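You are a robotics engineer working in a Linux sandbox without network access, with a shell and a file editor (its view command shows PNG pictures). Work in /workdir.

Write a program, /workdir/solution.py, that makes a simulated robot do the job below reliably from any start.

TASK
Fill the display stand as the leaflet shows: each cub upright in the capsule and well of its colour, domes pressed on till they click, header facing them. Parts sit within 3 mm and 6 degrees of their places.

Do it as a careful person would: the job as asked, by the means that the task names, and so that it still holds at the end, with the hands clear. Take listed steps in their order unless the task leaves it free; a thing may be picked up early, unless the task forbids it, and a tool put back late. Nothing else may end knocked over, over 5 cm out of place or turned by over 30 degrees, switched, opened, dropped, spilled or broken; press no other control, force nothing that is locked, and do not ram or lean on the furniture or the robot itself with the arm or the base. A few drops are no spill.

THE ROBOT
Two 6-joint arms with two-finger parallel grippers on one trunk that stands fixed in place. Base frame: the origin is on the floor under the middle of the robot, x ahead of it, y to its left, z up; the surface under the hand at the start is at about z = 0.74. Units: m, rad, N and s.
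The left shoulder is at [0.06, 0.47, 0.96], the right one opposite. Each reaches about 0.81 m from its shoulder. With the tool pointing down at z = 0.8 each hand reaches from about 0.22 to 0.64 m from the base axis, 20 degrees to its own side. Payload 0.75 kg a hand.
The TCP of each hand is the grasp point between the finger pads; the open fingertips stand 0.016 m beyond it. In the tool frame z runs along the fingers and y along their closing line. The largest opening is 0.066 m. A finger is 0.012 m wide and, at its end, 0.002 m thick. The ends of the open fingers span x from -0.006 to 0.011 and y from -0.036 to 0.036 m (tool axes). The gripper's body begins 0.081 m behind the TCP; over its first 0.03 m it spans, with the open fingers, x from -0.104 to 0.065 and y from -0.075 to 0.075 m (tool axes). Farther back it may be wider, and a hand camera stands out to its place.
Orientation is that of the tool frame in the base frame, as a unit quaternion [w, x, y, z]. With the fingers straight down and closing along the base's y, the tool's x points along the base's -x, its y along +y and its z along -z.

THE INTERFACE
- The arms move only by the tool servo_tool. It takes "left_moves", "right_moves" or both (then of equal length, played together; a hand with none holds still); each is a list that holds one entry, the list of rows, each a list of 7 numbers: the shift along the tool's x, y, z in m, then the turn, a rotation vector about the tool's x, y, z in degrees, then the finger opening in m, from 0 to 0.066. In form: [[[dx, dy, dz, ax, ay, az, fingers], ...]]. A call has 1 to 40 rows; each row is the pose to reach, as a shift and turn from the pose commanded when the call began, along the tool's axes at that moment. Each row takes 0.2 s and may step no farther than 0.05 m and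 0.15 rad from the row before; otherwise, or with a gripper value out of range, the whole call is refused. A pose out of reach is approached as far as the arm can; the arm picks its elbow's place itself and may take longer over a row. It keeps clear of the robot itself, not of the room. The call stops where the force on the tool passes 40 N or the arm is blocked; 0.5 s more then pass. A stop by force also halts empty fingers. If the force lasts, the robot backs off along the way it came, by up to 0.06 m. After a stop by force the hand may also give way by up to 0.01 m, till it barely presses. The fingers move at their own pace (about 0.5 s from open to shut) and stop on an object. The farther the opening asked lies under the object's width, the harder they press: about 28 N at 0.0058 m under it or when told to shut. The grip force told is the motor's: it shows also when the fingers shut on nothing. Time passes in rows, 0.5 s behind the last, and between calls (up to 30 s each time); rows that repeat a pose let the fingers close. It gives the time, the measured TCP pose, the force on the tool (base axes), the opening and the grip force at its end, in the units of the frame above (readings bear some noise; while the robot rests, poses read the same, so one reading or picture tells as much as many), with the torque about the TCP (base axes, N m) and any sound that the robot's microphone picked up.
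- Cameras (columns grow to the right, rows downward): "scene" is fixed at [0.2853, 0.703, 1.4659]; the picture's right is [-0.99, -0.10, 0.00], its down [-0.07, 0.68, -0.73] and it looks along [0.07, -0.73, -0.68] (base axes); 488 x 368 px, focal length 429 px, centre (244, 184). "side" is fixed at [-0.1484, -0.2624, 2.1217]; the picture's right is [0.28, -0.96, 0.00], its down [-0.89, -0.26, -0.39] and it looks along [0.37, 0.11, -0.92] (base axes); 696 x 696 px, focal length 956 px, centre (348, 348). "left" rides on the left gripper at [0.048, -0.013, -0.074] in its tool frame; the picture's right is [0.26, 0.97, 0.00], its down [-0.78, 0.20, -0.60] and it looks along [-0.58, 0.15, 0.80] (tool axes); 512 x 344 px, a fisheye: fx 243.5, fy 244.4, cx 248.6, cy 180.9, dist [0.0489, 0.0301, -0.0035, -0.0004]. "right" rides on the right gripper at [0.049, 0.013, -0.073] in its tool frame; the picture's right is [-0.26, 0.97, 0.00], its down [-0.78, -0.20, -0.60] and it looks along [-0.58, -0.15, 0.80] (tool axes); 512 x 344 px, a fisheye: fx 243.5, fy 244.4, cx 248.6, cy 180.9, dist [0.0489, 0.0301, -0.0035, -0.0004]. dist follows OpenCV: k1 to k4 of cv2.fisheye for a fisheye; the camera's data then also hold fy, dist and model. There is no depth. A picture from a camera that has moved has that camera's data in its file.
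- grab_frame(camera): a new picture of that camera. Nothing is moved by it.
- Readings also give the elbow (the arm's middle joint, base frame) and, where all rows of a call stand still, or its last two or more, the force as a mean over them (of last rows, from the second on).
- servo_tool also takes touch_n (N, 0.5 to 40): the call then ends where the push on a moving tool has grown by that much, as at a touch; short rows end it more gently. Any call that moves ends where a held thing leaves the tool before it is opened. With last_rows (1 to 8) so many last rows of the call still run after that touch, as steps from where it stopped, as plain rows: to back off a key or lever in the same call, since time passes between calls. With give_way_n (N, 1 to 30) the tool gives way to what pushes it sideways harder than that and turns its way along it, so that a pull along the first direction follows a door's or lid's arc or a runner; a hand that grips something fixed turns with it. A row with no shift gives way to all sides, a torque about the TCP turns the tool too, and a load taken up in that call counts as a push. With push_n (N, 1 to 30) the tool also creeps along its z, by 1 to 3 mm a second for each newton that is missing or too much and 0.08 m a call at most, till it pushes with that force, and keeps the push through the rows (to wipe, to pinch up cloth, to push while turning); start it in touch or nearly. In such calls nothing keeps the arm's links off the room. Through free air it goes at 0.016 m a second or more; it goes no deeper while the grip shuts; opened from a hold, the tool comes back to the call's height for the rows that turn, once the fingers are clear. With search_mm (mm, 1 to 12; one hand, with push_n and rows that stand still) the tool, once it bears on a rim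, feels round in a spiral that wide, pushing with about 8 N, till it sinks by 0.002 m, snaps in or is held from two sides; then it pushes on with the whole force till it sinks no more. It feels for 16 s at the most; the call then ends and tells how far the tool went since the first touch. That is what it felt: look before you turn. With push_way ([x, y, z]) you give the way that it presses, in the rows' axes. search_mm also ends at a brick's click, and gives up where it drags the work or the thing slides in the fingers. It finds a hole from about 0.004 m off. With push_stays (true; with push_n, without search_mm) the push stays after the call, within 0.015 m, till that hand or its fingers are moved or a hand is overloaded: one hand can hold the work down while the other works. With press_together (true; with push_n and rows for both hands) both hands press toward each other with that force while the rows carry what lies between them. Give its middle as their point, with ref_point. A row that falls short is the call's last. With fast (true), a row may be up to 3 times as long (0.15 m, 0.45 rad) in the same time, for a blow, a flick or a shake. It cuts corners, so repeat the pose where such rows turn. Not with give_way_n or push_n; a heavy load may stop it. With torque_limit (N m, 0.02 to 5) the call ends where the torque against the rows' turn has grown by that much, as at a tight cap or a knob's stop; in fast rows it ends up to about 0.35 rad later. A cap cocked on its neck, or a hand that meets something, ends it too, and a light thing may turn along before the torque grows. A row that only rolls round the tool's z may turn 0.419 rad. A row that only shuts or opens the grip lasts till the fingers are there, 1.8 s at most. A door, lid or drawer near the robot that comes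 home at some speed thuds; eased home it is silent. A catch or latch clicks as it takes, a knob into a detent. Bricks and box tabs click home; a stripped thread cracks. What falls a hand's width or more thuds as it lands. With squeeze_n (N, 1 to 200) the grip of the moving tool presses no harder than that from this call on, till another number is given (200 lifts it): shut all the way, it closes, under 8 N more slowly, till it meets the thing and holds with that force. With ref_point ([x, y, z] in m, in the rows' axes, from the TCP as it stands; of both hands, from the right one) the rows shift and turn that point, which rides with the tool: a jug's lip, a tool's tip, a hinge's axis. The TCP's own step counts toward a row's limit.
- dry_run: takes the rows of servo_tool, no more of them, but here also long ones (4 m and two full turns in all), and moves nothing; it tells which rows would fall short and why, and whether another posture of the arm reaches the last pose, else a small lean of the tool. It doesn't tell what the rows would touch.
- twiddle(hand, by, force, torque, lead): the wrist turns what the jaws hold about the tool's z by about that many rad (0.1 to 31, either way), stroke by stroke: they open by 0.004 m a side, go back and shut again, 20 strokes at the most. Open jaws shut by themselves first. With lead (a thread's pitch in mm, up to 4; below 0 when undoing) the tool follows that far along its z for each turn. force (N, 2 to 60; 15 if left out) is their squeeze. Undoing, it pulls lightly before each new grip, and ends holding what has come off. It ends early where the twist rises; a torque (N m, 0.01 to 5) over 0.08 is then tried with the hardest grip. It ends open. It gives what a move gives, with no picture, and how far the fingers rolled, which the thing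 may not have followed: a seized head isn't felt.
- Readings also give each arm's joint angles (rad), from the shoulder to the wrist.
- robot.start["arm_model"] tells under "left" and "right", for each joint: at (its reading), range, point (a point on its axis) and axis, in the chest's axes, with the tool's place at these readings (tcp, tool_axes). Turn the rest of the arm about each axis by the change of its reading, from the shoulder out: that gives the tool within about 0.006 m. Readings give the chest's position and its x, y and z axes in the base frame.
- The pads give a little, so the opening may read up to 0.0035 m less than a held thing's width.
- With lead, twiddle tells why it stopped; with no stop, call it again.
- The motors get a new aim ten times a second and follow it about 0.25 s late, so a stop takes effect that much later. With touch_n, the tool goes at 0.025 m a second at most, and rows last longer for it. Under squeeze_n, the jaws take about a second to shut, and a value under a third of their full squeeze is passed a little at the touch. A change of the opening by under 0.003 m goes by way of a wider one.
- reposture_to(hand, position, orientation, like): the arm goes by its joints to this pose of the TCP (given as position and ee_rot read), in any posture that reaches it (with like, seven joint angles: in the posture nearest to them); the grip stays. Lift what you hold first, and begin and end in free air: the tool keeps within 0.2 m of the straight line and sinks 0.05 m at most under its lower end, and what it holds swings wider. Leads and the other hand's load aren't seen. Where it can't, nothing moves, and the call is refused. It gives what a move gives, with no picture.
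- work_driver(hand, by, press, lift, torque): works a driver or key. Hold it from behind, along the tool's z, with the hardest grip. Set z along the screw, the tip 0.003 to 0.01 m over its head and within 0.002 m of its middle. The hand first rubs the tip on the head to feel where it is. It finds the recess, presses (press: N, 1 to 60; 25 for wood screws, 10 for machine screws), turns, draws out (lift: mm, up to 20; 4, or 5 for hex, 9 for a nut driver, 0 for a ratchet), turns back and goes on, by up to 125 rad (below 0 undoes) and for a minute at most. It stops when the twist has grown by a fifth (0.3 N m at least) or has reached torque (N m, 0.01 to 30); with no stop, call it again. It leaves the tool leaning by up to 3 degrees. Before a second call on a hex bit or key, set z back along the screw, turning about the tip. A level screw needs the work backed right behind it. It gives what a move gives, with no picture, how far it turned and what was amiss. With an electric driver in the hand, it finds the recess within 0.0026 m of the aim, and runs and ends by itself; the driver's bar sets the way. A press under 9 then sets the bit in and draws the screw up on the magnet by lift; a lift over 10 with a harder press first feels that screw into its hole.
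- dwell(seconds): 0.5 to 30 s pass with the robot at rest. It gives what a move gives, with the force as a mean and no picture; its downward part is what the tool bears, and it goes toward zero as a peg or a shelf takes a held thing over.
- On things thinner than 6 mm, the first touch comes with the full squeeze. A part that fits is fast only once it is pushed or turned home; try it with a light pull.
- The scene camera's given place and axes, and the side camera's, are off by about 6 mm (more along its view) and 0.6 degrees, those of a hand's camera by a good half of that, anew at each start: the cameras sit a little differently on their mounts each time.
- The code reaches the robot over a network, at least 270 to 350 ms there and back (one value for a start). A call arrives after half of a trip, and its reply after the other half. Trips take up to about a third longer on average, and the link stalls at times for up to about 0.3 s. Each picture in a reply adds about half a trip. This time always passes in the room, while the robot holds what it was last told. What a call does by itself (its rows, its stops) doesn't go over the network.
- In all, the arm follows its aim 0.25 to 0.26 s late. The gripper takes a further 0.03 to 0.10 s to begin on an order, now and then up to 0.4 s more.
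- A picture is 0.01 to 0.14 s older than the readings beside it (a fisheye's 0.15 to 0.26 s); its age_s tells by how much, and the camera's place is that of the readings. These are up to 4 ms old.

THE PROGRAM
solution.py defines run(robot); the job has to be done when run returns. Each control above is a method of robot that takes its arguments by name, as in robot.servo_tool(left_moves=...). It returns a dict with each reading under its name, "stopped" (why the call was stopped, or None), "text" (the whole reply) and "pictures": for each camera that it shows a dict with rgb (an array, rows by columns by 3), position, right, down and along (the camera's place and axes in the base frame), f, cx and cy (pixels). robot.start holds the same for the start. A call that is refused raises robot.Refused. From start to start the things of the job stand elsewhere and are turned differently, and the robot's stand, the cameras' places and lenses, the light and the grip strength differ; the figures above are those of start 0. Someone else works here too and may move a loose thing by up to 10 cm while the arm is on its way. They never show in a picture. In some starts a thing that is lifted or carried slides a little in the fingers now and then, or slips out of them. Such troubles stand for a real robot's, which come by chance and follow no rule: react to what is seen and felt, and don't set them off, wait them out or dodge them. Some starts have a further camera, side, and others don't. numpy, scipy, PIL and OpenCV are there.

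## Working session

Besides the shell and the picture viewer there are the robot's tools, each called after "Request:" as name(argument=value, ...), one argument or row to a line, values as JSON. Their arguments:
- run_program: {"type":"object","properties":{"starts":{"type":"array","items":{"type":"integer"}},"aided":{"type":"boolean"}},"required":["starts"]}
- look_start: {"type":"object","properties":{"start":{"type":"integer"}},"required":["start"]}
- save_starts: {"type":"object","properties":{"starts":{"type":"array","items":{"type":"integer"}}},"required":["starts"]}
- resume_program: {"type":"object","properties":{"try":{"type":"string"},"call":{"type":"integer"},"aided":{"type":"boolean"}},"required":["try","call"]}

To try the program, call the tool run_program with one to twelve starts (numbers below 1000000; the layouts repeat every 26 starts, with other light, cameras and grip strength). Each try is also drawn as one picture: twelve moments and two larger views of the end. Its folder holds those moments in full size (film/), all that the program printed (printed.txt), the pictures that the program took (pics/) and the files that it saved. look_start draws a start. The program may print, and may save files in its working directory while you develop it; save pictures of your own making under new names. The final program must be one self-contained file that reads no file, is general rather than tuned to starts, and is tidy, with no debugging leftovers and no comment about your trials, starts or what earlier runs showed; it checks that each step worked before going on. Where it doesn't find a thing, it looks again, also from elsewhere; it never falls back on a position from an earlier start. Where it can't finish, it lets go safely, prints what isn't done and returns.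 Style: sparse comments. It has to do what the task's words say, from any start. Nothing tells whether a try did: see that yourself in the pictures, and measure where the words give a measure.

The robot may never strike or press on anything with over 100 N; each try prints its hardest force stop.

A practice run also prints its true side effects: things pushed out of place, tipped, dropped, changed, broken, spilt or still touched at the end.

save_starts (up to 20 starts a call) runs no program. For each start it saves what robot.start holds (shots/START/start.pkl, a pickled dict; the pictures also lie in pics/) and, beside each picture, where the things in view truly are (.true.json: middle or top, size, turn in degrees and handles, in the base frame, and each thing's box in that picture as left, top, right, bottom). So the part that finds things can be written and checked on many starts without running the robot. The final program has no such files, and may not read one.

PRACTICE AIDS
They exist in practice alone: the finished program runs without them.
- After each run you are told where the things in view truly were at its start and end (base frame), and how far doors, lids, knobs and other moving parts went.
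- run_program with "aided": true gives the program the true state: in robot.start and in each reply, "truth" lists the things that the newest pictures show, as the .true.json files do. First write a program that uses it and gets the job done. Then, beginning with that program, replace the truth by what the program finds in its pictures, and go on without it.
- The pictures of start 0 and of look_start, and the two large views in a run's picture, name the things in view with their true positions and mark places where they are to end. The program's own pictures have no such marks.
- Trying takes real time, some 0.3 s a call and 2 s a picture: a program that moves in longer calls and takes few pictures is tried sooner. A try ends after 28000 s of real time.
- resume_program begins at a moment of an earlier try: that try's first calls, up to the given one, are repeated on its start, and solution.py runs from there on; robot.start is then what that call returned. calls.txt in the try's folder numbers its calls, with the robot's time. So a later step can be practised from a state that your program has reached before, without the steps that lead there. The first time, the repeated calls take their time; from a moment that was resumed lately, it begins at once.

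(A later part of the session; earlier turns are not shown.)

```bash
cd /workdir && cat src/g_plan.py
```

```text
# ---------------------------------------------------------------- planning

TRUNK = np.array([(0, 0, 0, 0.175, 0.7, 0, 0, 0.83), (0, 0, 0, 0.16, 0.7, 0, 0, 0.92),
                  (0.06, 0.47, 0, 0, 0, 0.1, 0, 1.0), (0.06, -0.47, 0, 0, 0, 0.1, 0, 1.0)])
HOVER = 0.045
# The direction, in tool axes, in which a hand camera has the clearest view.
AIM = np.array([-0.35, 0, 0.94])
RELAY_COST, HOPELESS, IMPOSSIBLE = 3.0, 30.0, 250.0
BODY = 0.001 * np.array(
    [(x, y, -81) for x in (-28, 0, 28) for y in range(-75, 76, 25)]
    + [(x, y, -78) for x in (47, 65) for y in (-33, -11, 11, 33)]
    + [(x, y, z) for x, z in ((-55, -90), (-80, -87), (-104, -90), (-104, -130)) for y in (-36, -12, 12, 36)]
    + [(45 * x, 45 * y, z) for x, y, _ in around(8) for z in (-140, -200, -240)])
# Where a part is pinched: height, how far the fingertips reach below that, its width, and the opening for it.
PINCH = {"insert": (0.0105, 0.003, 0.054, OPEN), "cup": (0.0165, 0.0045, 0.049, 0.064),
         "cub": (HEAD[2], 0.0055, 0.022, 0.04), "dome": (0.0045, 0.0025, 0.05, 0.064),
         "card": (0.101, 0.006, 0.003, 0.03)}


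def fingers(opening):
    s = np.array([0, 0.06, 0.14, 0.25, 0.4, 0.6, 0.8, 1])[:, None, None]
    points = np.r_[((1 - s) * FINGER[0, :4] + s * FINGER[0, 4:]).reshape(-1, 3), FINGER[1, :6]]
    return np.r_[finger_points(points, opening, -1), finger_points(points, opening, 1)]


def in_blocks(points, blocks):
    """Each point in the frame of each block: along, across and height."""
    dx, dy = points[..., 0, None] - blocks[:, 0], points[..., 1, None] - blocks[:, 1]
    cos, sin = np.cos(blocks[:, 2]), np.sin(blocks[:, 2])
    return cos * dx + sin * dy, cos * dy - sin * dx, points[..., -1, None]


def room_beside(points, blocks):
    """How far each point lies outside each block, seen from above."""
    x, y, _ = in_blocks(points, blocks)
    x, y = np.abs(x) - blocks[:, 3], np.abs(y) - blocks[:, 4]
    return np.hypot(np.maximum(x, 0), np.maximum(y, 0)) + np.minimum(np.maximum(x, y), 0) - blocks[:, 5]


def crowding(hands, points, blocks, scale=0.003):
    """Grows as points of the hand come near blocks or the table. Points far from the fingertips need more room."""
    if hands.ndim > 2 and len(hands) > 64:
        return np.concatenate([crowding(some, points, blocks, scale) for some in np.array_split(hands, len(hands) // 32)])
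    margin = 0.08 * np.maximum(FINGER[0, 0, 2] - points[:, 2], 0)[:, None]
    points = apply(hands, points)
    near = norm(blocks[:, :2] - hands[..., :2, 3].reshape(-1, 1, 2), axis=-1).min(0)
    blocks = blocks[near < 0.24 + norm(blocks[:, 3:6], axis=1)]
    z = points[..., 2:]
    room = np.concatenate([np.maximum(room_beside(points, blocks) - margin, 3 * (z - margin - blocks[:, 7])),
                           3 * (z - margin - TABLE) + 0.004], -1).min(-2)
    return 5 * (np.exp(-np.maximum(room, -0.03) / scale) + 20 * np.maximum(-room, 0) / scale).sum(-1)


def straining(arm, hands):
    """Grows as joints near their limits, and near poses at which the arm has fallen short."""
    slack = arm.slack(hands)
    cost = np.where(slack < -0.09, HOPELESS * (1 - slack), 2 * np.exp(-slack / 0.08))
    for T in arm.failed:
        cost = cost + 8 * np.exp(-(((hands - T) * (3, 3, 3, 18)) ** 2).sum((-1, -2)))
    return cost


def hidden(points, eye, blocks):
    """Which points lie behind or inside blocks."""
    facing = np.arctan2(eye[1] - blocks[:, 1], eye[0] - blocks[:, 0])
    blocks = np.c_[blocks[:, :2], np.where(blocks[:, 5] > 0, facing, blocks[:, 2]), blocks[:, 3:]]
    half = blocks[:, 3:5] + blocks[:, 5:6] * (0.8, 1)
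    low, high = np.c_[-half, blocks[:, 6]], np.c_[half, blocks[:, 7]]
    start, end = (np.stack(np.broadcast_arrays(*in_blocks(p, blocks)), -1) for p in (points, eye[None]))
    a, b = (low - start) / (end - start + 1e-12), (high - start) / (end - start + 1e-12)
    enter, leave = np.minimum(a, b).max(-1), np.maximum(a, b).min(-1)
    return ((enter < leave) & (leave > 0.01) & (enter < 1)).any(-1)


@functools.lru_cache(None)
def holds(kind):
    """Hand poses in a part's frame, by way of holding and heading, as it is picked and once the fingers have squared it,
    and how awkward each is. A small part is best held under the camera, and a cub by its face and the back of its head."""
    height, depth = PINCH[kind][:2]
    long = kind in ("insert", "card")
    headings = np.arange(0, 360, 180 if long else 10) * DEG
    leans = np.arange(-45, {"card": 76, "cub": 106}.get(kind, 61), 5 if long else 7.5) * DEG
    places = {"insert": (0, -0.015, 0.015), "card": np.arange(-0.09, 0.091, 0.015)}.get(kind, (0,))
    skews = (0, -5, 5, -10, 10, -15, 15, -20, 20, -27, 27) if kind == "card" else (0,)
    best_lean, give = {"cub": (-24, 30), "dome": (-10, 40), "cup": (-5, 45), "insert": (-10, 35), "card": (0, 45)}[kind]
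    picking, holding, awkward = [], [], []
    for lean, x, skew in itertools.product(leans, places, skews):
        side = np.sin(lean)
        beyond = (depth - 0.0049 * abs(side) + 0.003 * side ** 2) / max(np.cos(lean), 0.25 if long else 0.6)
        pad = np.array([0.0034 + 0.003 * side, 0, max(0.0164 - beyond, 0.006)])
        for hands, rot in ((picking, rx(skew * DEG) @ pointing(headings, lean)), (holding, pointing(headings, lean))):
            hands.append(pose((x, 0, height) - rot @ pad, rot))
        awkward.append(((lean / DEG - best_lean) / give) ** 2 + (x / (0.07 if kind == "card" else 0.015)) ** 2 + (skew / 5) ** 2)
    across = np.minimum((np.sin(headings) / 0.15) ** 2, 2.5) + 2.5 * np.minimum((np.sin(2 * headings) / 0.5) ** 2, 1)
    return np.array(picking), np.array(holding), np.array(awkward)[:, None] + across * (kind == "cub")


def squared(in_hand):
    """A flat-sided part's pose in the hand, once the fingers have squared it."""
    pad, normal = pose((0.003, 0, 0.013)), in_hand[:3, 1] * np.sign(in_hand[1, 1])
    T = pad @ pose(rot=turn(np.arccos(min(normal[1], 1)) * unit(np.cross(normal, (0, 1, 0))))) @ inv(pad) @ in_hand
    return shifted(T, (0, -T[1, 3], 0))


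def arm_blocks(arm):
    """Columns round an arm's hand and forearm."""
    T, q = arm.tcp, arm.motor
    wrist, elbow = T[:3, 3] - HAND * T[:3, 2], arm.shoulder + UPPER_ARM * (rz(q[0]) @ ry(q[1] + ELBOW_BEND))[:, 2]
    spots = [(apply(T, (-0.02, 0, -0.09)), 0.09)] + [(wrist + s * (elbow - wrist), 0.05) for s in (0, 0.3, 0.6)]
    return np.array([(x, y, 0, 0, 0, radius, z - radius, z + radius) for (x, y, z), radius in spots])


def varied(hands, costs):
    """Which hand poses are the cheapest, leaving out those that are alike."""
    chosen = []
    for i in np.argsort(costs)[:600]:
        if len(chosen) < 50 and all(norm(apart(hands[i], hands[j]) * (8, 8, 8, 1, 1, 1)) > 0.2 for j in chosen):
            chosen.append(i)
    return chosen


class Leg:
    """One pick and place by one arm."""

    def __init__(self, cost, arm, hold, goal):
        self.cost, self.arm, self.hold, self.goal = cost, arm, hold, goal


def cheapest(legs):
    return min(legs, key=lambda leg: leg.cost)


class Planner:
    def __init__(self, arms, things):
        self.arms, self.things = arms, things

    def blocks(self, thing=None, T=None):
        """Everything but a thing and, if it stands at T, the capsule that it is part of."""
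        others = [other for other in self.things if other.T is not None and other is not thing]
        if T is not None and thing.kind in CLOUDS:
            others = [other for other in others
                      if other.kind not in CLOUDS or norm((other.middle() - thing.middle(T))[:2]) > 0.02]
        return np.concatenate([TRUNK] + [other.blocks() for other in others])

    def efforts(self, thing, T, hands, blocks=None):
        """For each arm, the cost of standing and hovering at hand poses with a thing at T."""
        costs = np.array([np.maximum(straining(arm, hands), straining(arm, shifted(hands, 1.2 * HOVER * UP)))
                          + RELAY_COST * (arm.held not in (None, thing)) for arm in self.arms])
        costs += (hands[..., 2, 1] / 0.15) ** 2 * (thing.kind != "card")
        costs += HOPELESS * ((hands[..., 2, :3] @ BODY.T).min(-1) + hands[..., 2, 3] < TABLE + 0.004)
        worth = costs.min(0) < HOPELESS
        costs[:, ~worth] += 30 * HOPELESS
        if blocks is not None and worth.any():
            costs[:, worth] += (crowding(hands[worth], fingers(PINCH[thing.kind][3]), blocks)
                                + crowding(hands[worth], BODY, np.r_[blocks, thing.blocks(T)]))
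        return costs

    def ends(self, thing, T, blocks=None):
        hands, T = holds(thing.kind)[T is not thing.T], shifted(T, max(TABLE - thing.lowest(T), 0) * UP)
        return self.efforts(thing, T, T @ hands, blocks)

    def effort_at(self, arm, goal):
        """The cost of putting a thing down as it is held."""
        hands = goal[None] @ inv(arm.held.in_hand)
        return self.efforts(arm.held, goal, hands, self.blocks(arm.held))[self.arms.index(arm), 0]

    def best_leg(self, thing, pick, place, goal):
        hands, _, awkward = holds(thing.kind)
        free = thing.kind in ROUND
        total = pick + awkward + (place.min(-1, keepdims=True) if free else place)
        arm, way, heading = np.unravel_index(total.argmin(), total.shape)
        if free:
            goal = goal @ hands[way, place[arm, way].argmin()] @ inv(hands[way, heading])
        return Leg(total.min(), self.arms[arm], hands[way, heading], goal)

    def free_spots(self, thing):
        """Bare places on the table, with what each costs."""
        spots = flat(0, 0)[None].repeat(27 * 61, 0)
        spots[:, :2, 3] = np.mgrid[0.25:0.515:0.01, -0.3:0.305:0.01].reshape(2, -1).T
        blocks = np.concatenate([self.blocks(thing)] + [other.footprint() for other in self.things
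                                                        if other.kind.endswith("tray") and other.T is not None])
        room = room_beside(spots[:, :3, 3], blocks).min(1)
        chosen = []
        for k in np.argsort(-room):
            if room[k] > min(thing.reach, 0.027) + 0.02 and all(norm(spots[k] - spots[j]) > 0.035 for j in chosen):
                chosen.append(k)
        return spots[chosen], blocks

    def handover(self, card, k, gives, giving, place):
        """The best way for arm k, with one of some holds at their costs, to hand the card to the other arm.
        Returns the cost, which hold it is, the card's pose in the air and the other arm's hold."""
        _, takes, awkward = holds(card.kind)
        spots = np.array([flat(x, y, yaw * DEG, 0.83) for x in (0.3, 0.36, 0.42) for y in (-0.08, 0, 0.08)
                          for yaw in range(0, 360, 15)])
        cloud, sides = np.r_[fingers(PINCH[card.kind][3])[::2], BODY], []
        for arm, hands, costs in ((self.arms[k], gives, giving), (self.arms[1 - k], takes, place[1 - k] + awkward)):
            hands, costs = hands.reshape(-1, 4, 4), np.ravel(costs)
            chosen = varied(hands, costs)
            in_air = [straining(arm, spots[:, None] @ hands[chosen] @ pose(-back * UP)) for back in (0, 0.05)]
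            sides.append((chosen, costs[chosen] + np.mean(in_air, 0), apply(hands[chosen], cloud)))
        (given, giving, giver), (taken, taking, taker) = sides
        room = np.array([[cdist(a, b).min() for b in taker] for a in giver])
        total = giving[:, :, None] + taking[:, None] + 20 * np.exp(-(room - 0.02) / 0.012)
        total += crowding(spots, card.underside(), self.blocks(card), 0.012)[:, None, None]
        spot, i, j = np.unravel_index(total.argmin(), total.shape)
        return total.min(), given[i], spots[spot], takes.reshape(-1, 4, 4)[taken[j]]

    def passing(self, arm, goal):
        """Where an arm best holds out the card, and how the other best takes it: if it can, so as to mount it."""
        card = arm.held
        place = self.ends(card, goal, self.blocks(card))
        return self.handover(card, self.arms.index(arm), inv(card.in_hand), 0, np.minimum(place, place.min() + 15))[2:]

    def relay(self, thing, pick, place, rest=np.eye(4)):
        """The best leg to a free spot, on which the thing rests in a given way, and from which it goes on."""
        (spots, taken), blocks = self.free_spots(thing), self.blocks(thing)

        def by_way_of(spot, blocks=None):
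            there = self.ends(thing, spot @ rest, blocks)
            leg = self.best_leg(thing, pick, there, spot @ rest)
            leg.cost += RELAY_COST + self.best_leg(thing, there, place, spot).cost
            leg.cost += norm(spot[:3, 3] - thing.T[:3, 3]) + crowding(spot, thing.underside() + 0.004 * UP, taken, 0.004)
            return leg

        yaws = [0] if thing.kind in ROUND else range(0, 360, 20)
        spots = sorted((T for spot in spots for T in turned(spot, yaws)), key=lambda spot: by_way_of(spot).cost)
        return cheapest(by_way_of(spot, blocks) for spot in spots[:12] + spots[12:120:9])

    def next_leg(self, thing, goal):
        """The move that takes a thing to its goal or, where that is easier, to where it can get there from.
        A lying cub may have to be turned on the table before it can be stood up."""
        pick, place = (self.ends(thing, T, self.blocks(thing, T)) for T in (thing.T, goal))
        legs = [self.best_leg(thing, pick, place, goal)]
        if legs[0].cost < RELAY_COST + pick.min() + place.min():
            return legs[0]
        if thing.kind == "card":
            picking, holding, awkward = holds(thing.kind)
            for k, arm in enumerate(self.arms):
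                cost, way, spot, _ = self.handover(thing, k, holding, pick[k] + awkward, place)
                legs.append(Leg(RELAY_COST + cost, arm, picking.reshape(-1, 4, 4)[way], spot))
        else:
            legs.append(self.relay(thing, pick, place))
        if thing.kind == "cub" and tilt_of(thing.T) > 60 * DEG:
            standing = RELAY_COST + self.ends(thing, flat(0.45, 0.2), TRUNK).min((0, 2), keepdims=True)
            rest = inv(flat(*thing.middle()[:2])) @ thing.resting(thing.T[:3, :3], TABLE)
            legs.append(self.relay(thing, pick, standing, rest))
        return cheapest(legs)

    def push_for(self, thing, leg):
        """The shift that a long part needs away from the trunk, as far as there is room, for a hand to fit over it."""
        away = unit(thing.T[:3, 1] * (1, 1, 0)) * np.sign(thing.T[0, 1])
        lack = TRUNK[0, 3] + 0.008 - apply(leg.arm.as_read(thing.T @ leg.hold), BODY)[:, 0].min()
        blocks = self.blocks(thing)[len(TRUNK):]
        for shift in np.arange(lack, 0.011, -0.002):
            if room_beside(apply(shifted(thing.T, shift * away), thing.underside()), blocks).min() > 0.01:
                return shift * away
        return None

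    def spot_for(self, arm):
        """A free place on the table for the thing as it is held."""
        thing = arm.held
        spots, taken = self.free_spots(thing)
        goals = np.concatenate([turned(spot, range(0, 360, 20)) for spot in spots[:25]])
        hands = goals @ inv(thing.in_hand)
        cost = self.efforts(thing, goals[0], hands)[self.arms.index(arm)]
        cost += crowding(hands, self.outline(arm), taken) + norm(hands[:, :3, 3] - arm.tcp[:3, 3], axis=1)
        return goals[cost.argmin()]

    def vantage(self, arm, point, distance, dislike):
        """A pose from which the hand's camera looks at a point. dislike prices the directions of view."""
        leans, headings = np.meshgrid(np.arange(-20, 56, 7.5) * DEG, np.arange(0, 360, 10) * DEG)
        rot = pointing(headings.ravel(), leans.ravel())
        aims = rot @ AIM
        hands = pose(point - distance * aims - rot @ arm.mount[:3, 3], rot)
        cost = straining(arm, hands) + dislike(aims) + (arm.ik(hands)[:, 5] / 2.5) ** 2
        cost += crowding(hands, self.outline(arm), self.obstacles(arm), 0.012)
        return hands[cost.argmin()], cost.min()

    def obstacles(self, arm):
        return np.r_[self.blocks(arm.held), arm_blocks(self.arms[arm is self.arms[0]])]

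    def outline(self, arm, opening=0):
        """Points on the hand and on what it holds."""
        points = np.r_[fingers(max(opening, arm.gap)), BODY]
        return np.r_[points, apply(arm.held.in_hand, arm.held.underside())] if arm.held else points

    def route(self, arm, goal, opening):
        """Poses that lead to a goal by the lowest path that keeps well clear of everything."""
        points, blocks = self.outline(arm, opening), self.obstacles(arm)
        ends, paths = np.array([arm.polar(arm.tcp), arm.polar(goal)]), []
        for rise, back, lean in itertools.product((0, 0.02, 0.04, 0.07, 0.1, 0.14, 0.19), (0, 0.05, 0.12), (1, 0.2)):
            over = ends.copy()
            over[:, 2] = np.maximum(ends[:, 2], ends[:, 2].min() + rise)
            over[:, 0] = np.minimum(over[:, 0], np.sqrt(0.575 ** 2 - (over[:, 2] + HAND * np.cos(over[:, 4])
                                                                      - arm.shoulder[2]) ** 2))
            over[:, 0] = np.where(over[:, 2] > ends[:, 2], over[:, 0], ends[:, 0])
            inner = np.c_[np.minimum(over[:, 0], over[:, 0].max() - back), over[:, 1:4], lean * over[:, 4:]]
            stations = [ends[0], over[0], inner[0], inner[1], over[1], ends[1]]
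            poses = arm.sweep(stations, 0.02)
            cost = crowding(poses, points, blocks, 0.012).mean() + 0.3 * straining(arm, poses).mean()
            paths.append((cost + 4 * rise + 3 * back - 0.5 * lean, stations))
        return arm.sweep(min(paths, key=lambda path: path[0])[1])
```

```bash
cd /workdir && cat src/a_geom.py src/b_arm.py
```

```text
"""Fills the capsule display stand: insert, cups, cubs, domes and header card, in the leaflet's order."""
import functools
import itertools

import cv2
import numpy as np
from scipy import ndimage
from scipy.linalg import block_diag
from scipy.optimize import least_squares
from scipy.spatial.distance import cdist
from scipy.spatial.transform import Rotation

DEG = np.pi / 180
UP = np.array([0.0, 0.0, 1.0])
TABLE = 0.74
inv, norm = np.linalg.inv, np.linalg.norm


class Trouble(Exception):
    """A step did not work."""


# ---------------------------------------------------------------- geometry

def about(axis, angle):
    """Rotations about a base axis, for one angle or many."""
    i, j = (axis + 1) % 3, (axis + 2) % 3
    rot = np.zeros(np.shape(angle) + (3, 3))
    rot[..., axis, axis] = 1
    rot[..., i, i] = rot[..., j, j] = np.cos(angle)
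    rot[..., j, i], rot[..., i, j] = np.sin(angle), -np.sin(angle)
    return rot


rx, ry, rz = (functools.partial(about, axis) for axis in range(3))


def pose(p=(0, 0, 0), rot=np.eye(3)):
    T = np.zeros(np.broadcast_shapes(np.shape(p)[:-1], rot.shape[:-2]) + (4, 4))
    T[..., :3, :3], T[..., :3, 3], T[..., 3, 3] = rot, p, 1
    return T


def flat(x, y, yaw=0.0, z=TABLE):
    return pose((x, y, z), rz(yaw))


def apply(T, points):
    """Points under one pose, or under each of many."""
    return np.asarray(points) @ np.swapaxes(T[..., :3, :3], -1, -2) + (T[:3, 3] if T.ndim == 2 else T[..., None, :3, 3])


def turn(vector):
    return cv2.Rodrigues(np.asarray(vector, float))[0]


def turn_vector(rot):
    return Rotation.from_matrix(rot).as_rotvec()


def twist(x):
    return pose(x[:3], turn(x[3:6]))


def untwist(T):
    return np.r_[T[:3, 3], turn_vector(T[:3, :3])]


def shifted(T, by):
    return pose(T[..., :3, 3] + by, T[..., :3, :3])


def apart(T, other):
    """The shift and the turn from another pose to this one, in base axes."""
    return np.r_[T[:3, 3] - other[:3, 3], turn_vector(T[:3, :3] @ other[:3, :3].T)]


def displaced(T, by):
    return pose(T[:3, 3] + by[:3], turn(by[3:]) @ T[:3, :3])


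def turned(T, angles):
    """A pose turned on the spot by each of some angles, in degrees."""
    return pose(T[:3, 3], rz(np.array(angles) * DEG) @ T[:3, :3])


def yaw_of(T):
    return np.arctan2(T[1, 0], T[0, 0])


def levelled(T):
    return pose(T[:3, 3], rz(yaw_of(T)))


def tilt_of(T):
    return np.arccos(np.clip(T[2, 2], -1, 1))


def wrap(a):
    return (a + np.pi) % (2 * np.pi) - np.pi


def unit(v):
    return v / (norm(v, axis=-1, keepdims=True) + 1e-12)


def pointing(heading, lean=0.0):
    """Tool axes: fingers down and leaning towards heading, the camera behind them."""
    return rz(heading) @ ry(np.pi - lean)



# ---------------------------------------------------------------- arms

UPPER_ARM, ELBOW_BEND = np.hypot(0.3, 0.05955), np.arctan2(0.05955, 0.3)
FOREARM, HAND = 0.3, 0.1998
OPEN = 0.066
JOINT_LOW = np.array([-2.0, -1.6, 0.72, -1.9, 0.3, -2.95])
JOINT_HIGH = np.array([2.0, 1.16, 2.8, 1.9, 2.1, 2.95])
STIFFNESS = np.array([43, 265, 227, 10, 37, 10])
NOISE = np.random.default_rng(0).normal(size=(500, 6))


class Arm:
    """One arm. True joint angles are the motors' plus an offset; the left ones are mirrored to share one model."""

    def __init__(self, robot, side):
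        self.robot, self.side, self.sign = robot, side, 1 if side == "left" else -1
        start = robot.start
        self.mirror = np.array([-self.sign, 1, 1, -self.sign, 1, -self.sign])
        self.shoulder = np.round(np.add(start["chest position"], start["arm_model"][side]["point"][1]), 3)
        self.offset, self.opening, self.held = np.zeros(6), OPEN, None
        self.clicks, self.bumped, self.failed = 0, False, []
        self.read(start)
        self.command = self.fk(self.motor)
        self.play = np.zeros(6)
        self.mount = self.given_mount = inv(self.command) @ camera_pose(start["pictures"][side])

    def fk(self, q):
        swing, lift, bend, roll, pitch, spin = np.moveaxis(q, -1, 0)
        upper, fore = rz(swing) @ ry(lift + ELBOW_BEND), rz(swing) @ ry(lift + bend)
        rot = fore @ rz(roll) @ ry(pitch) @ rz(spin)
        return pose(self.shoulder + upper[..., 2] * UPPER_ARM + fore[..., 2] * FOREARM + rot[..., 2] * HAND, rot)

    def ik(self, T):
        """Joint angles for one pose or many; the arm is stretched towards those out of reach."""
        w = T[..., :3, 3] - T[..., :3, 2] * HAND - self.shoulder
        far = np.clip(norm(w, axis=-1), 0.02, UPPER_ARM + FOREARM - 1e-9)
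        swing = np.arctan2(w[..., 1], w[..., 0])
        lift = np.arctan2(np.hypot(w[..., 0], w[..., 1]), w[..., 2])
        lift = lift - np.arccos((UPPER_ARM ** 2 + far ** 2 - FOREARM ** 2) / (2 * UPPER_ARM * far))
        bend = np.pi - np.arccos((UPPER_ARM ** 2 + FOREARM ** 2 - far ** 2) / (2 * UPPER_ARM * FOREARM))
        m = np.swapaxes(rz(swing) @ ry(lift + bend), -1, -2) @ T[..., :3, :3]
        return np.stack([swing, lift - ELBOW_BEND, bend + ELBOW_BEND, np.arctan2(m[..., 1, 2], m[..., 0, 2]),
                         np.arccos(np.clip(m[..., 2, 2], -1, 1)), np.arctan2(m[..., 2, 1], -m[..., 2, 0])], -1)

    def jacobian(self, q):
        return np.array([self.fk(q + 1e-5 * e)[:3, 3] - self.fk(q)[:3, 3] for e in np.eye(6)]).T / 1e-5

    def slack(self, T):
        """The least angle between a joint and its working limit at a pose."""
        motor = self.ik(T) - self.offset
        return np.minimum(motor - JOINT_LOW, JOINT_HIGH - motor).min(-1)

    def bearing(self, point):
        return np.arctan2(point[..., 1] - self.shoulder[1], point[..., 0] - self.shoulder[0])

    def read(self, reply):
        """Takes over the readings; the finer position reading refines the coarse joint readings."""
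        q = np.delete(reply[self.side + "_joint angles"], 2) * self.mirror
        J, rest = self.jacobian(q), reply[self.side + "_position"] - self.fk(q)[:3, 3]
        self.motor = q + J.T @ np.linalg.solve(J @ J.T + 0.002 * np.eye(3), rest)
        self.reply, self.gap = reply, reply[self.side + "_finger_gap"]
        if self.held:
            self.held.T = self.tcp @ self.held.in_hand
        self.clicks += "snap" in str(reply.get("heard"))
        self.bumped |= any(word in str(reply.get("stopped")) for word in ("force", "blocked"))

    @property
    def tcp(self):
        return self.fk(self.motor + self.offset)

    def as_read(self, T):
        return self.fk(self.ik(T) - self.offset)

    @property
    def tip(self):
        """The point that is steered, in the tool's frame: the foot of what the hand holds."""
        return self.held.in_hand[:, 3] if self.held else np.eye(4)[3]

    @property
    def sag(self):
        """The middle of each joint's band, as it shows while the hand is in free air."""
        return self.ik(self.command) - self.motor - self.play * self.band / 2

    @property
    def band(self):
        """Friction: a joint stands still while its command moves within a band of this width."""
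        return np.array([0.57, 3.5 * self.polar(self.tcp)[0], 0.75, 0.15, 0.15, 0.5]) * DEG

    def send(self, commands, opening=None, **options):
        """Plays commanded poses as rows. False if the robot stopped or fell short on the way."""
        self.opening = self.opening if opening is None else float(np.clip(opening, 0, OPEN))
        commands, before, aims = list(commands), self.motor, self.ik(np.array([self.command, *commands]))
        while commands:
            rows, last = [], np.zeros(6)
            while len(rows) < min(40, len(commands)) and norm(last[3:]) < 2.4:
                k = len(rows)
                x = untwist(inv(self.command) @ commands[k])
                if norm(x[:3] - last[:3]) > 0.048 or norm(x[3:] - last[3:]) > 0.145:
                    commands.insert(k, self.command @ twist((x + last) / 2))
                    continue
                rows.append([*x[:3].tolist(), *np.degrees(x[3:]).tolist(), self.opening])
                last = x
            self.read(self.robot.servo_tool(**{self.side + "_moves": [rows]}, **options))
            self.command, commands = commands[len(rows) - 1], commands[len(rows):]
            if self.reply["stopped"] or "out of reach" in self.reply["text"]:
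                self.command, self.play = self.fk(self.motor), np.zeros(6)
                return False
        self.track_play(np.diff(aims, axis=0), self.motor - before)
        return True

    def track_play(self, steps, moved):
        """Keeps where each joint's command lies in its band, from -1 to 1."""
        half, net = self.band / 2, steps.sum(0)
        slid = (np.abs(moved) > 0.15 * DEG) & (moved * net > 0)
        seen = np.where(slid, np.sign(moved), np.clip(self.play + (net - moved) / half, -1, 1))
        for step in steps:
            self.play = np.clip(self.play + step / half, -1, 1)
        self.play = np.where(np.abs(steps).sum(0) < np.abs(net) + 0.1 * DEG, seen, self.play)

    def polar(self, T):
        """A pose as the wrist's distance and bearing from the shoulder, height, relative heading, lean and roll."""
        wrist = T[:3, 3] - T[:3, 2] * HAND
        heading, roll = np.arctan2(-T[0, 1], T[1, 1]), np.arcsin(T[2, 1])
        lean = np.arctan2(-T[2, 0], -T[2, 2])
        return np.array([norm((wrist - self.shoulder)[:2]), self.bearing(wrist), T[2, 3],
                         wrap(heading - self.bearing(wrist)), lean, roll])

    def from_polar(self, polar):
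        far, bearing, z, heading, lean, roll = np.moveaxis(polar, -1, 0)
        rot = rz(bearing + heading) @ rx(roll) @ pointing(0.0, lean)
        p = self.shoulder + far[..., None] * rz(bearing)[..., 0] + rot[..., 2] * HAND
        p[..., 2] = z
        return pose(p, rot)

    def sweep(self, stations, step=0.035):
        """Poses through polar stations, a row apart, easing in and out."""
        stations = np.array(stations)
        s = np.linspace(0, len(stations) - 1, 20 * len(stations))
        fine = np.array([np.interp(s, range(len(stations)), column) for column in stations.T]).T
        poses = self.from_polar(fine)
        change = np.maximum(norm(np.diff(poses[:, :3, 3], axis=0), axis=1),
                            0.2 * norm(np.diff(poses[:, :3, :3], axis=0), axis=(1, 2)))
        along = np.r_[0, np.cumsum(change + 1e-9)]
        s = np.linspace(0, 1, int(1.3 * along[-1] / step) + 3)[1:]
        s = (0.6 * s * s * (3 - 2 * s) + 0.4 * s) * along[-1]
        return self.from_polar(np.array([np.interp(s, along, column) for column in fine.T]).T)

    def follow(self, poses, opening=None):
        return self.send([self.as_read(T) for T in poses] + [self.as_read(poses[-1])], opening)

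    def nudge(self, shift, **options):
        """Shifts the command, in base axes."""
        count = int(norm(shift) / 0.008) + 1
        shares = np.minimum(np.arange(1, count + 3) / count, 1)
        return self.send([shifted(self.command, s * np.array(shift)) for s in shares], **options)

    def miss(self, goal):
        """The shift and the turn that would take the hand to a pose."""
        goal, here = self.as_read(goal), self.fk(self.motor)
        return (goal - here)[:3] @ self.tip, turn_vector(goal[:3, :3] @ here[:3, :3].T)

    def command_for(self, wanted, rot):
        """The command with given axes that, for all the doubt about the friction, best shifts the hand as wanted."""
        gaps = np.array([1 - self.play, -1 - self.play])[:, None] * self.band / 2
        upper, lower = gaps + NOISE[:32].reshape(2, 16, 6) * (0.2 * np.abs(gaps) + 0.03 * DEG)
        command = pose(self.command[:3] @ self.tip - rot @ self.tip[:3], rot)
        aim, shift = self.ik(self.command), wanted
        for spread in (0.006, 0.002, 0.0007, 0.0002):
            shifts = shift + spread * NOISE[:, :3] * (np.arange(len(NOISE)) > 0)[:, None]
            step = (self.ik(shifted(command, shifts)) - aim)[:, None]
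            moved = np.maximum(step - upper, 0) + np.minimum(step - lower, 0)
            reached = (self.fk(self.motor + moved) - self.fk(self.motor))[..., :3, :] @ self.tip
            cost = ((reached - wanted) ** 2 @ (1, 1, 0.4)).mean(1) + 0.002 * ((shifts - wanted) ** 2).sum(1)
            shift = shifts[cost.argmin()]
        return shifted(command, shift)

    def steer(self, goal, turning=False, **options):
        """Takes the hand straight to a pose or, without turning, to its position."""
        wanted, rot = self.miss(goal)[0], self.command[:3, :3]
        if turning:
            move = self.ik(goal) - self.offset - self.motor
            slack = (np.clip(move / (0.2 * DEG), -1, 1) - self.play) * self.band / 2
            rot = self.fk(self.ik(self.command) + move + slack)[:3, :3]
        last = self.command_for(wanted, rot)
        first = self.command_for(0.003 * unit(wanted), self.command[:3, :3]) if norm(wanted) > 0.007 else last
        way = untwist(inv(first) @ last)
        shares = np.linspace(0, 1, int(np.ceil(max(norm(way[:3]), 0.2 * norm(way[3:])) / 0.008)) + 1)
        return self.send([first @ twist(s * way) for s in shares] + [last] * 3, **options)

    def settle(self, goal, within, tries=3):
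        """Steers until the hand is that near a position, or twice that in height."""
        for _ in range(tries):
            if norm(self.miss(goal)[0] * (1, 1, 0.5)) > within and not self.steer(goal):
                return False
        return True

    def bear_down(self, force):
        """Adds to the downward push of a hand that rests on something, without pushing it sideways."""
        J = self.jacobian(self.motor)
        return self.nudge(-force * (J / STIFFNESS) @ J[2])

    def unload(self, sag):
        """Takes back a push, so that the hand stays where it is when it lets go."""
        self.send([self.fk(self.motor + sag)] * 3)
        self.play = np.zeros(6)

    def descend(self, goal, tries=2):
        """Lowers the hand to a position or till it meets something. Returns how far above it the hand stays."""
        sag = self.sag
        for _ in range(tries):
            self.steer(goal)
            shift = self.miss(goal)[0]
            if shift[2] < -0.001:
                self.unload(sag)
            if norm(shift * (1, 1, 0.7)) < 0.001:
                break
        return -self.miss(goal)[0][2]

    def grip(self, opening, **options):
        return self.send([self.command] * 3, opening, **options)
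```

```bash
cd /workdir && export OMP_NUM_THREADS=1 && ls runs | tail -20 && ls tools && cat tools/cards.py && python tools/cards.py 029_start22 520 830 | cut -c1-200 | head -120
```

```text
027_start0
027_start16
027_start20
027_start22
027_start23
027_start25
027_start8
027_start9
028_start0
028_start20
028_start22
028_start25
028_start7
028_start9
029_start0
029_start13
029_start17
029_start20
029_start22
029_start25
calls.py
cards.py
crop.py
cubs.py
depth.py
fine.py
fit0.py
flow.py
held.py
ims.py
kin0.py
lg.py
lib.py
map.py
mk.sh
mock.py
mock_more.py
mont.py
moves.py
refit.py
rel.py
rep.py
rises.py
series.py
slid.py
slides.py
slips.py
st0.py
steers.py
story.py
sub.py
sum.py
through.py
truth.py
vis0.py
zoom.py
# cards.py RUN from to: the card against its place, true and believed: along, across at both ends, height at both ends (mm), lean
exec(open('/workdir/tools/lib.py').read())
L=load(sys.argv[1]); a,b=map(int,sys.argv[2:4]); S=Scene(); P=[e for e in L if e['k']=='pic' and a<=e['n']<=b and e['tag']=='see_both']
get=lambda e,n:([t for t in e['truth'] or [] if t['name']==n]+[None])[0]
J={}
for g in L:
    if g['k']=='fit' and g['who']=='joint': J.setdefault(g['n'],{})[g['i']]=g
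sends=[e for e in L if e['k']=='send']
for e in P:
    if e['held'] is None or e['n'] not in J: continue
    j=J[e['n']]; E=inv(j[0]['T']@S.place_of(S.card))@j[11]['T']; ends=apply(E,[(-.1,0,0),(.1,0,0)])*1000; c=apply(E,(0,0,.055))*1000
    t,st=[get(e,n) or get([p for p in L if p['k']=='pic' and p['n']==e['n']+1][0],n) for n in('header card','display stand')]
    d=apply(inv(tT(st)@S.place_of(S.card)),np.array(t['centre']))*1000; w=[s for s in sends if s['n']<e['n']][-1]['who']
    print(e['n'],(['?']+[x for x in w if x not in('steer','settle','unload')])[-1][:7].ljust(7),'x %4.1f y %4.1f %4.1f z %4.1f %4.1f mid y %4.1f z %4.1f lean %4.1f'%(ends[:,0].mean(),*ends[:,1],*ends[:,2],c[1],c[2]-55,np.degrees(E[1,2])),'| true x %4.1f y %4.1f z %4.1f t%d y%d'%(d[0],d[1],d[2]-55,t['tilt'],t['yaw']-st['yaw']),'' if j[0]['share'] else 'FAIL')
545 follow  x -0.6 y  0.2  1.5 z 86.7 84.2 mid y  0.2 z 85.4 lean -0.6 | true x -0.6 y  0.8 z 85.0 t1 y0 
548 put_in  x -3.4 y -1.0  0.9 z 54.0 53.5 mid y -0.2 z 53.8 lean -0.1 | true x -3.4 y -0.7 z 54.0 t0 y0 
552 ?       x -2.4 y -1.0  1.4 z 41.0 38.4 mid y -0.2 z 39.7 lean -0.4 | true x -2.7 y -1.4 z 40.0 t0 y0 
555 line_up x -0.3 y  3.4  1.1 z 40.4 42.3 mid y  2.0 z 41.4 lean -0.3 | true x -0.6 y  0.8 z 43.0 t1 y0 
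558 ?       x  0.2 y -3.2 -3.2 z 43.1 44.1 mid y -2.9 z 43.6 lean  0.3 | true x -0.6 y -3.5 z 44.0 t1 y0 
561 ?       x -1.0 y  3.8  1.5 z 38.4 40.8 mid y  2.2 z 39.6 lean -0.4 | true x -2.1 y  0.7 z 41.0 t1 y0 
565 ?       x -0.4 y  0.2 -3.2 z 36.8 43.9 mid y -1.5 z 40.3 lean  0.0 | true x -2.0 y -2.1 z 41.0 t1 y-1 
570 ?       x -2.2 y  1.2  0.5 z 36.1 34.0 mid y  0.7 z 35.0 lean -0.2 | true x -0.6 y -0.7 z 38.0 t2 y0 
574 ?       x -0.1 y  1.8  1.3 z 36.6 34.8 mid y  0.3 z 35.7 lean -1.2 | true x  0.8 y -0.6 z 39.0 t1 y0 
578 ?       x -0.2 y  2.1  1.6 z 37.3 35.3 mid y  0.7 z 36.3 lean -1.2 | true x  0.1 y  0.1 z 39.0 t1 y0 
582 ?       x  0.0 y  0.8  1.5 z 37.9 34.9 mid y  0.7 z 36.4 lean -0.5 | true x  0.8 y -2.0 z 39.0 t1 y0 
588 descend x  1.5 y -4.8  0.5 z 28.2 32.8 mid y -0.9 z 30.5 lean  1.3 | true x  1.5 y -1.3 z 31.0 t1 y1 
594 descend x  1.7 y -5.4  1.1 z 28.9 34.1 mid y -1.3 z 31.5 lean  1.0 | true x  0.1 y -1.3 z 33.0 t2 y1 
599 ?       x  0.5 y  2.0 -1.2 z 38.3 45.8 mid y  0.1 z 42.0 lean -0.3 | true x -1.3 y  0.0 z 43.0 t1 y-1 
604 ?       x -1.6 y  1.1  0.7 z 34.7 33.7 mid y  1.4 z 34.2 lean  0.5 | true x -0.6 y  0.8 z 35.0 t2 y0 
608 ?       x -0.5 y  0.3  0.0 z 34.6 32.8 mid y  1.1 z 33.7 lean  0.9 | true x  0.8 y  0.8 z 35.0 t2 y0 
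614 descend x  0.4 y -0.2  1.8 z 20.4 23.7 mid y  1.5 z 22.1 lean  0.7 | true x -1.3 y  0.7 z 24.0 t2 y1 
620 descend x -0.8 y -1.1  1.4 z 16.8 23.9 mid y  1.3 z 20.3 lean  1.2 | true x -2.7 y  0.7 z 21.0 t3 y1 
625 ?       x  0.6 y  2.5  0.5 z 39.4 45.3 mid y  1.3 z 42.4 lean -0.3 | true x -0.6 y  1.5 z 43.0 t1 y0 
629 ?       x -1.2 y  0.3  0.4 z 43.2 39.4 mid y  0.7 z 41.3 lean  0.4 | true x  0.1 y  0.8 z 42.0 t1 y0 
633 ?       x  0.2 y  1.2  0.9 z 35.0 34.3 mid y  1.6 z 34.7 lean  0.6 | true x  1.5 y  0.8 z 36.0 t1 y0 
637 ?       x -0.6 y  0.3 -0.3 z 34.9 32.7 mid y  0.9 z 33.8 lean  0.9 | true x  0.8 y  1.5 z 35.0 t1 y0 
643 descend x  0.9 y -0.5  1.8 z 18.6 24.9 mid y  1.2 z 21.7 lean  0.6 | true x -2.0 y  0.0 z 23.0 t3 y0 
649 descend x -0.2 y -1.4  1.4 z 14.5 25.2 mid y  1.0 z 19.8 lean  1.0 | true x -3.4 y -0.0 z 21.0 t3 y0 
654 ?       x  0.7 y  1.1  0.5 z 43.5 44.9 mid y  1.0 z 44.2 lean  0.2 | true x  0.1 y  0.8 z 44.0 t0 y0 
658 ?       x -1.9 y  0.5 -0.3 z 31.5 34.1 mid y  0.5 z 32.8 lean  0.5 | true x -2.0 y  0.0 z 34.0 t1 y0 
662 ?       x -1.1 y  1.0  0.8 z 34.3 35.2 mid y  1.4 z 34.7 lean  0.5 | true x -1.3 y  0.7 z 36.0 t0 y0 
666 ?       x -0.2 y  1.6  0.6 z 34.3 35.3 mid y  1.6 z 34.8 lean  0.5 | true x -0.6 y  1.5 z 36.0 t0 y0 
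670 ?       x  0.0 y  2.0  1.3 z 33.7 34.9 mid y  2.0 z 34.3 lean  0.3 | true x -0.6 y  1.5 z 35.0 t0 y0 
674 ?       x -0.1 y  2.4  1.6 z 33.1 33.8 mid y  2.3 z 33.5 lean  0.4 | true x  0.1 y  2.2 z 34.0 t0 y0 
680 descend x  7.0 y -1.1 -0.1 z 17.5 32.9 mid y -0.1 z 25.1 lean  0.5 | true x  3.0 y -0.5 z 26.0 t4 y0 
686 descend x -0.5 y -1.5  0.6 z 11.6 25.9 mid y  0.3 z 18.6 lean  0.7 | true x -4.1 y -0.8 z 20.0 t4 y0 
694 follow  x -2.4 y  0.4 -1.1 z 81.3 78.5 mid y -0.3 z 79.9 lean  0.1 | true x -2.7 y  0.7 z 79.0 t1 y0 
697 put_in  x  3.6 y  1.7  1.7 z 60.1 62.5 mid y  1.7 z 61.3 lean  0.0 | true x  2.2 y  1.6 z 61.0 t1 y0 
701 ?       x -1.9 y  3.8  3.1 z 36.3 39.2 mid y  2.4 z 37.7 lean -1.0 | true x -2.7 y  0.7 z 40.0 t1 y0 
705 ?       x -1.1 y -3.1 -2.3 z 42.9 44.7 mid y -1.5 z 43.8 lean  1.2 | true x -1.2 y -2.1 z 44.0 t2 y0 
709 ?       x -0.4 y  3.7  0.6 z 35.3 45.0 mid y  2.5 z 40.1 lean  0.4 | true x -2.0 y  1.4 z 41.0 t2 y0 
714 ?       x -0.0 y -3.8 -2.7 z 44.9 40.5 mid y -2.2 z 42.7 lean  1.1 | true x  1.6 y -2.0 z 43.0 t2 y0 
717 ?       x -0.7 y  2.4  3.0 z 41.2 36.4 mid y  2.9 z 38.8 lean  0.3 | true x  1.5 y  2.3 z 41.0 t2 y0 
721 ?       x -0.5 y  1.9 -1.3 z 34.6 37.1 mid y  0.6 z 35.9 lean  0.3 | true x  0.2 y -0.6 z 38.0 t1 y-1 
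726 ?       x  0.6 y -1.5 -1.5 z 35.3 39.1 mid y -1.1 z 37.2 lean  0.4 | true x  1.0 y -2.7 z 39.0 t2 y0 
729 ?       x  0.0 y  0.7 -0.1 z 34.0 35.7 mid y  0.1 z 34.9 lean -0.2 | true x  0.2 y -2.0 z 38.0 t1 y0 
735 descend x  2.6 y -3.6 -1.5 z 29.7 31.7 mid y -1.8 z 30.7 lean  0.8 | true x  1.0 y -2.7 z 32.0 t2 y1 
740 descend x  0.2 y -1.3  0.1 z  7.7 22.8 mid y  0.2 z 15.1 lean  0.8 | true x -3.4 y -0.0 z 16.0 t4 y1 
746 descend x  0.7 y -1.2 -0.1 z -1.4 13.7 mid y  1.0 z  6.0 lean  1.8 | true x -3.5 y  0.7 z  7.0 t4 y0 
752 descend x  1.0 y -1.5 -0.8 z -1.6 13.3 mid y  0.9 z  5.6 lean  2.2 | true x -2.8 y  0.0 z  7.0 t4 y0 
783 ?       x -2.0 y -3.8  0.3 z 46.6 19.2 mid y -2.1 z 32.4 lean -0.4 | true x  6.6 y -1.1 z 33.0 t8 y0 
806 ?       x  1.3 y -2.6 -3.2 z 30.1 31.0 mid y -3.6 z 30.5 lean -0.7 | true x  1.0 y -2.7 z 33.0 t2 y-1 
```

```bash
cd /workdir && cat src/e_shapes.py
```

```text
# ---------------------------------------------------------------- the parts
# Each part's frame lies under its middle, with z up and the display's front towards -y.

PITCH = 0.068
INSERT = np.array([0.102, 0.027, 0.014])
STAND = 0.001 * np.array([[(-110, -44.4, 0), (110, 44.4, 8)], [(-107.7, -43.8, 8), (107.7, 21.2, 13)],
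                          [(-106.7, 29, 8), (-90, 43, 38)], [(90, 29, 8), (106.7, 43, 38)]])
CUP = lathe([(0.0247 * np.sqrt(1 - ((z - 0.02) / 0.022) ** 2), z) for z in np.linspace(0, 0.0183, 12)] + [(0.0204, 0.0233)])
DOME = lathe([(0.025, 0)] + [(0.025 * np.cos(a), 0.005 + 0.025 * np.sin(a)) for a in np.linspace(0, np.pi / 2, 16)])
CARD = np.array([0.1, 0.0015, 0.11])
HEAD = np.array([0, 0, 0.0229])
FLOWER = np.array([0, 0, 0.0344])
# Head, snout, ears, arms and feet, then the body, then the flower: centre and radii.
CUB = 0.001 * np.array(
    [(0, 0, 22.9, 12.1, 10, 10.7), (0, -9.7, 20, 3.8, 1.8, 2.6)]
    + [(s * x, *rest) for s in (-1, 1) for x, *rest in
       ((10.1, 0, 28.7, 2.5, 1.9, 3), (8, -0.8, 9.1, 2.1, 2.2, 2.5), (4.5, -5.3, 2.3, 2.5, 2.6, 2.1))]
    + [(0, 0, 6, 6.3, 5.8, 7), (0, 0, 34.4, 4, 4, 2.2)]
    + [(-3.4 * y, 3.4 * x, 34.4, 2.9, 2.9, 2.2) for x, y, _ in around(5)])
SLIMMER = {"pink": 0.0, "blue": 0.00037, "yellow": 0.00037}


def well(colour):
    return np.array([(COLOURS.index(colour) - 1) * PITCH, 0, 0])


def stand_edges(eye):
    return [box_outline("no red", STAND, eye, 0.005, 8), box_outline("green", STAND, eye, 0.015, 5)]


def insert_edges(eye):
    x, y, z = INSERT
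    edges = []
    for colour in COLOURS:
        edges += [circle(colour, well(colour) + z * UP, 0.0244, 40, "ridge"),
                  circle(colour, well(colour) + 0.006 * UP, 0.0127, 20)]
    for s in (-1, 1):
        edges += [straight("light", (-x, s * y, z), (x, s * y, z), (0, s, 0), 30, 0.03),
                  straight("light", (s * x, -y, z), (s * x, y, z), (s, 0, 0), 10)]
    return joined(edges)


def cup_edges(colour, eye, seated):
    """In its well, a cup's outline is lost in the well's ring of the same colour."""
    lip = [circle("dark", 0.0237 * UP, 0.0196, 48), circle("light", 0.0233 * UP, 0.02045, 48, "ridge")]
    return lip if seated else lip + [outline(colour, CUP, eye, 60)]


def cub_edges(colour, eye):
    names = np.array([colour] * 8 + [""] + ["purple"] * 6)
    return lumps_outline(names, CUB[:, :3], CUB[:, 3:] - SLIMMER[colour], eye)


def dome_edges(eye):
    return [outline("glass", 0.975 * DOME, eye, 90)]


def card_edges(eye):
    x, y, z = CARD
    return [box_outline("no blue", np.array([[(-x, -y, 0), (x, y, z)]]), eye, 0.004, 1, "step")]


def rim(x, y):
    return [(s * (x - 6), 0, 6, y, 0, 16) for s in (-1, 1)] + [(0, s * (y - 6), x, 6, 0, 16) for s in (-1, 1)]


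# Upright blocks that enclose each kind of thing: x, y, half length, half width, rounding and top, in mm.
BLOCKS = {
    "stand": [(0, 0, 110, 44.4, 0, 8), (0, -11.3, 107.7, 32.5, 0, 13), (-98.4, 36, 8.4, 7, 0, 38),
              (98.4, 36, 8.4, 7, 0, 38)],
    "insert": [(0, 0, 102, 27, 0, 14)],
    "cup": [(0, 0, 0, 0, 24.5, 23)],
    "cub": [(0, 0, 0, 0, 12.5, 37)],
    "dome": [(0, 0, 0, 0, 25, 15), (0, 0, 0, 0, 22, 23), (0, 0, 0, 0, 16, 30)],
    "card": [(0, 0, 100, 2, 0, 110)],
    "holder": [(0, 0, 60, 26, 0, 24)],
    "leaflet": [(0, 0, 215, 100 - 16 * k, 0, 45 * (k + 1)) for k in range(6)],
    "cup tray": rim(100, 135),
    "cub tray": rim(95, 55),
}
ROUND = ("cup", "dome")
CLOUDS = {"cup": CUP, "dome": DOME,
          "cub": (CUB[:, None, :3] + CUB[:, None, 3:] * unit(np.array(list(np.ndindex(3, 3, 3))) - 1.0)).reshape(-1, 3)}


class Thing:
    def __init__(self, kind, colour="", T=None):
        self.kind, self.colour, self.T = kind, colour, T
        self.sizes = 0.001 * np.array(BLOCKS[kind])
        self.in_hand, self.mounted, self.clicked, self.absent = None, False, False, []

    def __str__(self):
        return f"{self.colour} {self.kind}".strip()

    def edges(self, eye):
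        if self.kind == "cup":
            return cup_edges(self.colour, eye, self.mounted)
        if self.kind == "cub":
            return cub_edges(self.colour, eye)
        return {"stand": stand_edges, "insert": insert_edges, "dome": dome_edges, "card": card_edges}[self.kind](eye)

    @property
    def height(self):
        return self.sizes[:, 5].max()

    @property
    def reach(self):
        """How far the thing extends from its upright axis."""
        return (norm(np.abs(self.sizes[:, :2]) + self.sizes[:, 2:4], axis=1) + self.sizes[:, 4]).max()

    def middle(self, T=None):
        return apply(self.T if T is None else T, self.height / 2 * UP)

    def blocks(self, T=None):
        """Rows of x, y, yaw, half length, half width, rounding, bottom and top."""
        T = self.T if T is None else T
        if tilt_of(T) > 25 * DEG and self.kind in CLOUDS:
            x, y, z = self.middle(T)
            return np.array([(x, y, 0, 0, 0, max(self.reach, self.height / 2), z - self.reach, z + self.reach)])
        rows = []
        for x, y, length, width, rounding, top in self.sizes:
            x, y, z = apply(T, (x, y, top / 2))
            rows.append((x, y, yaw_of(T), length, width, rounding, z - top / 2, z + top / 2))
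        return np.array(rows)

    def footprint(self):
        half = (np.abs(self.sizes[:, :2]) + self.sizes[:, 2:4]).max(0)
        return np.array([(*self.middle()[:2], yaw_of(self.T), *half, self.sizes[0, 4], TABLE, TABLE + self.height)])

    def lowest(self, T):
        return apply(T, CLOUDS.get(self.kind, [0 * UP]))[:, 2].min()

    def resting(self, rot, floor):
        """The thing with other axes, its middle over the same spot and its lowest point on the floor."""
        T = pose(self.middle() - rot[:, 2] * self.height / 2, rot)
        return shifted(T, (floor - self.lowest(T)) * UP)

    def underside(self):
        if self.kind in CLOUDS:
            return np.r_[self.reach * around(12), self.reach * around(12) + self.height * UP]
        length, width = self.sizes[0, 2:4]
        return np.array(list(itertools.product(np.linspace(-length, length, 15), (-width, 0, width), [0])))
```

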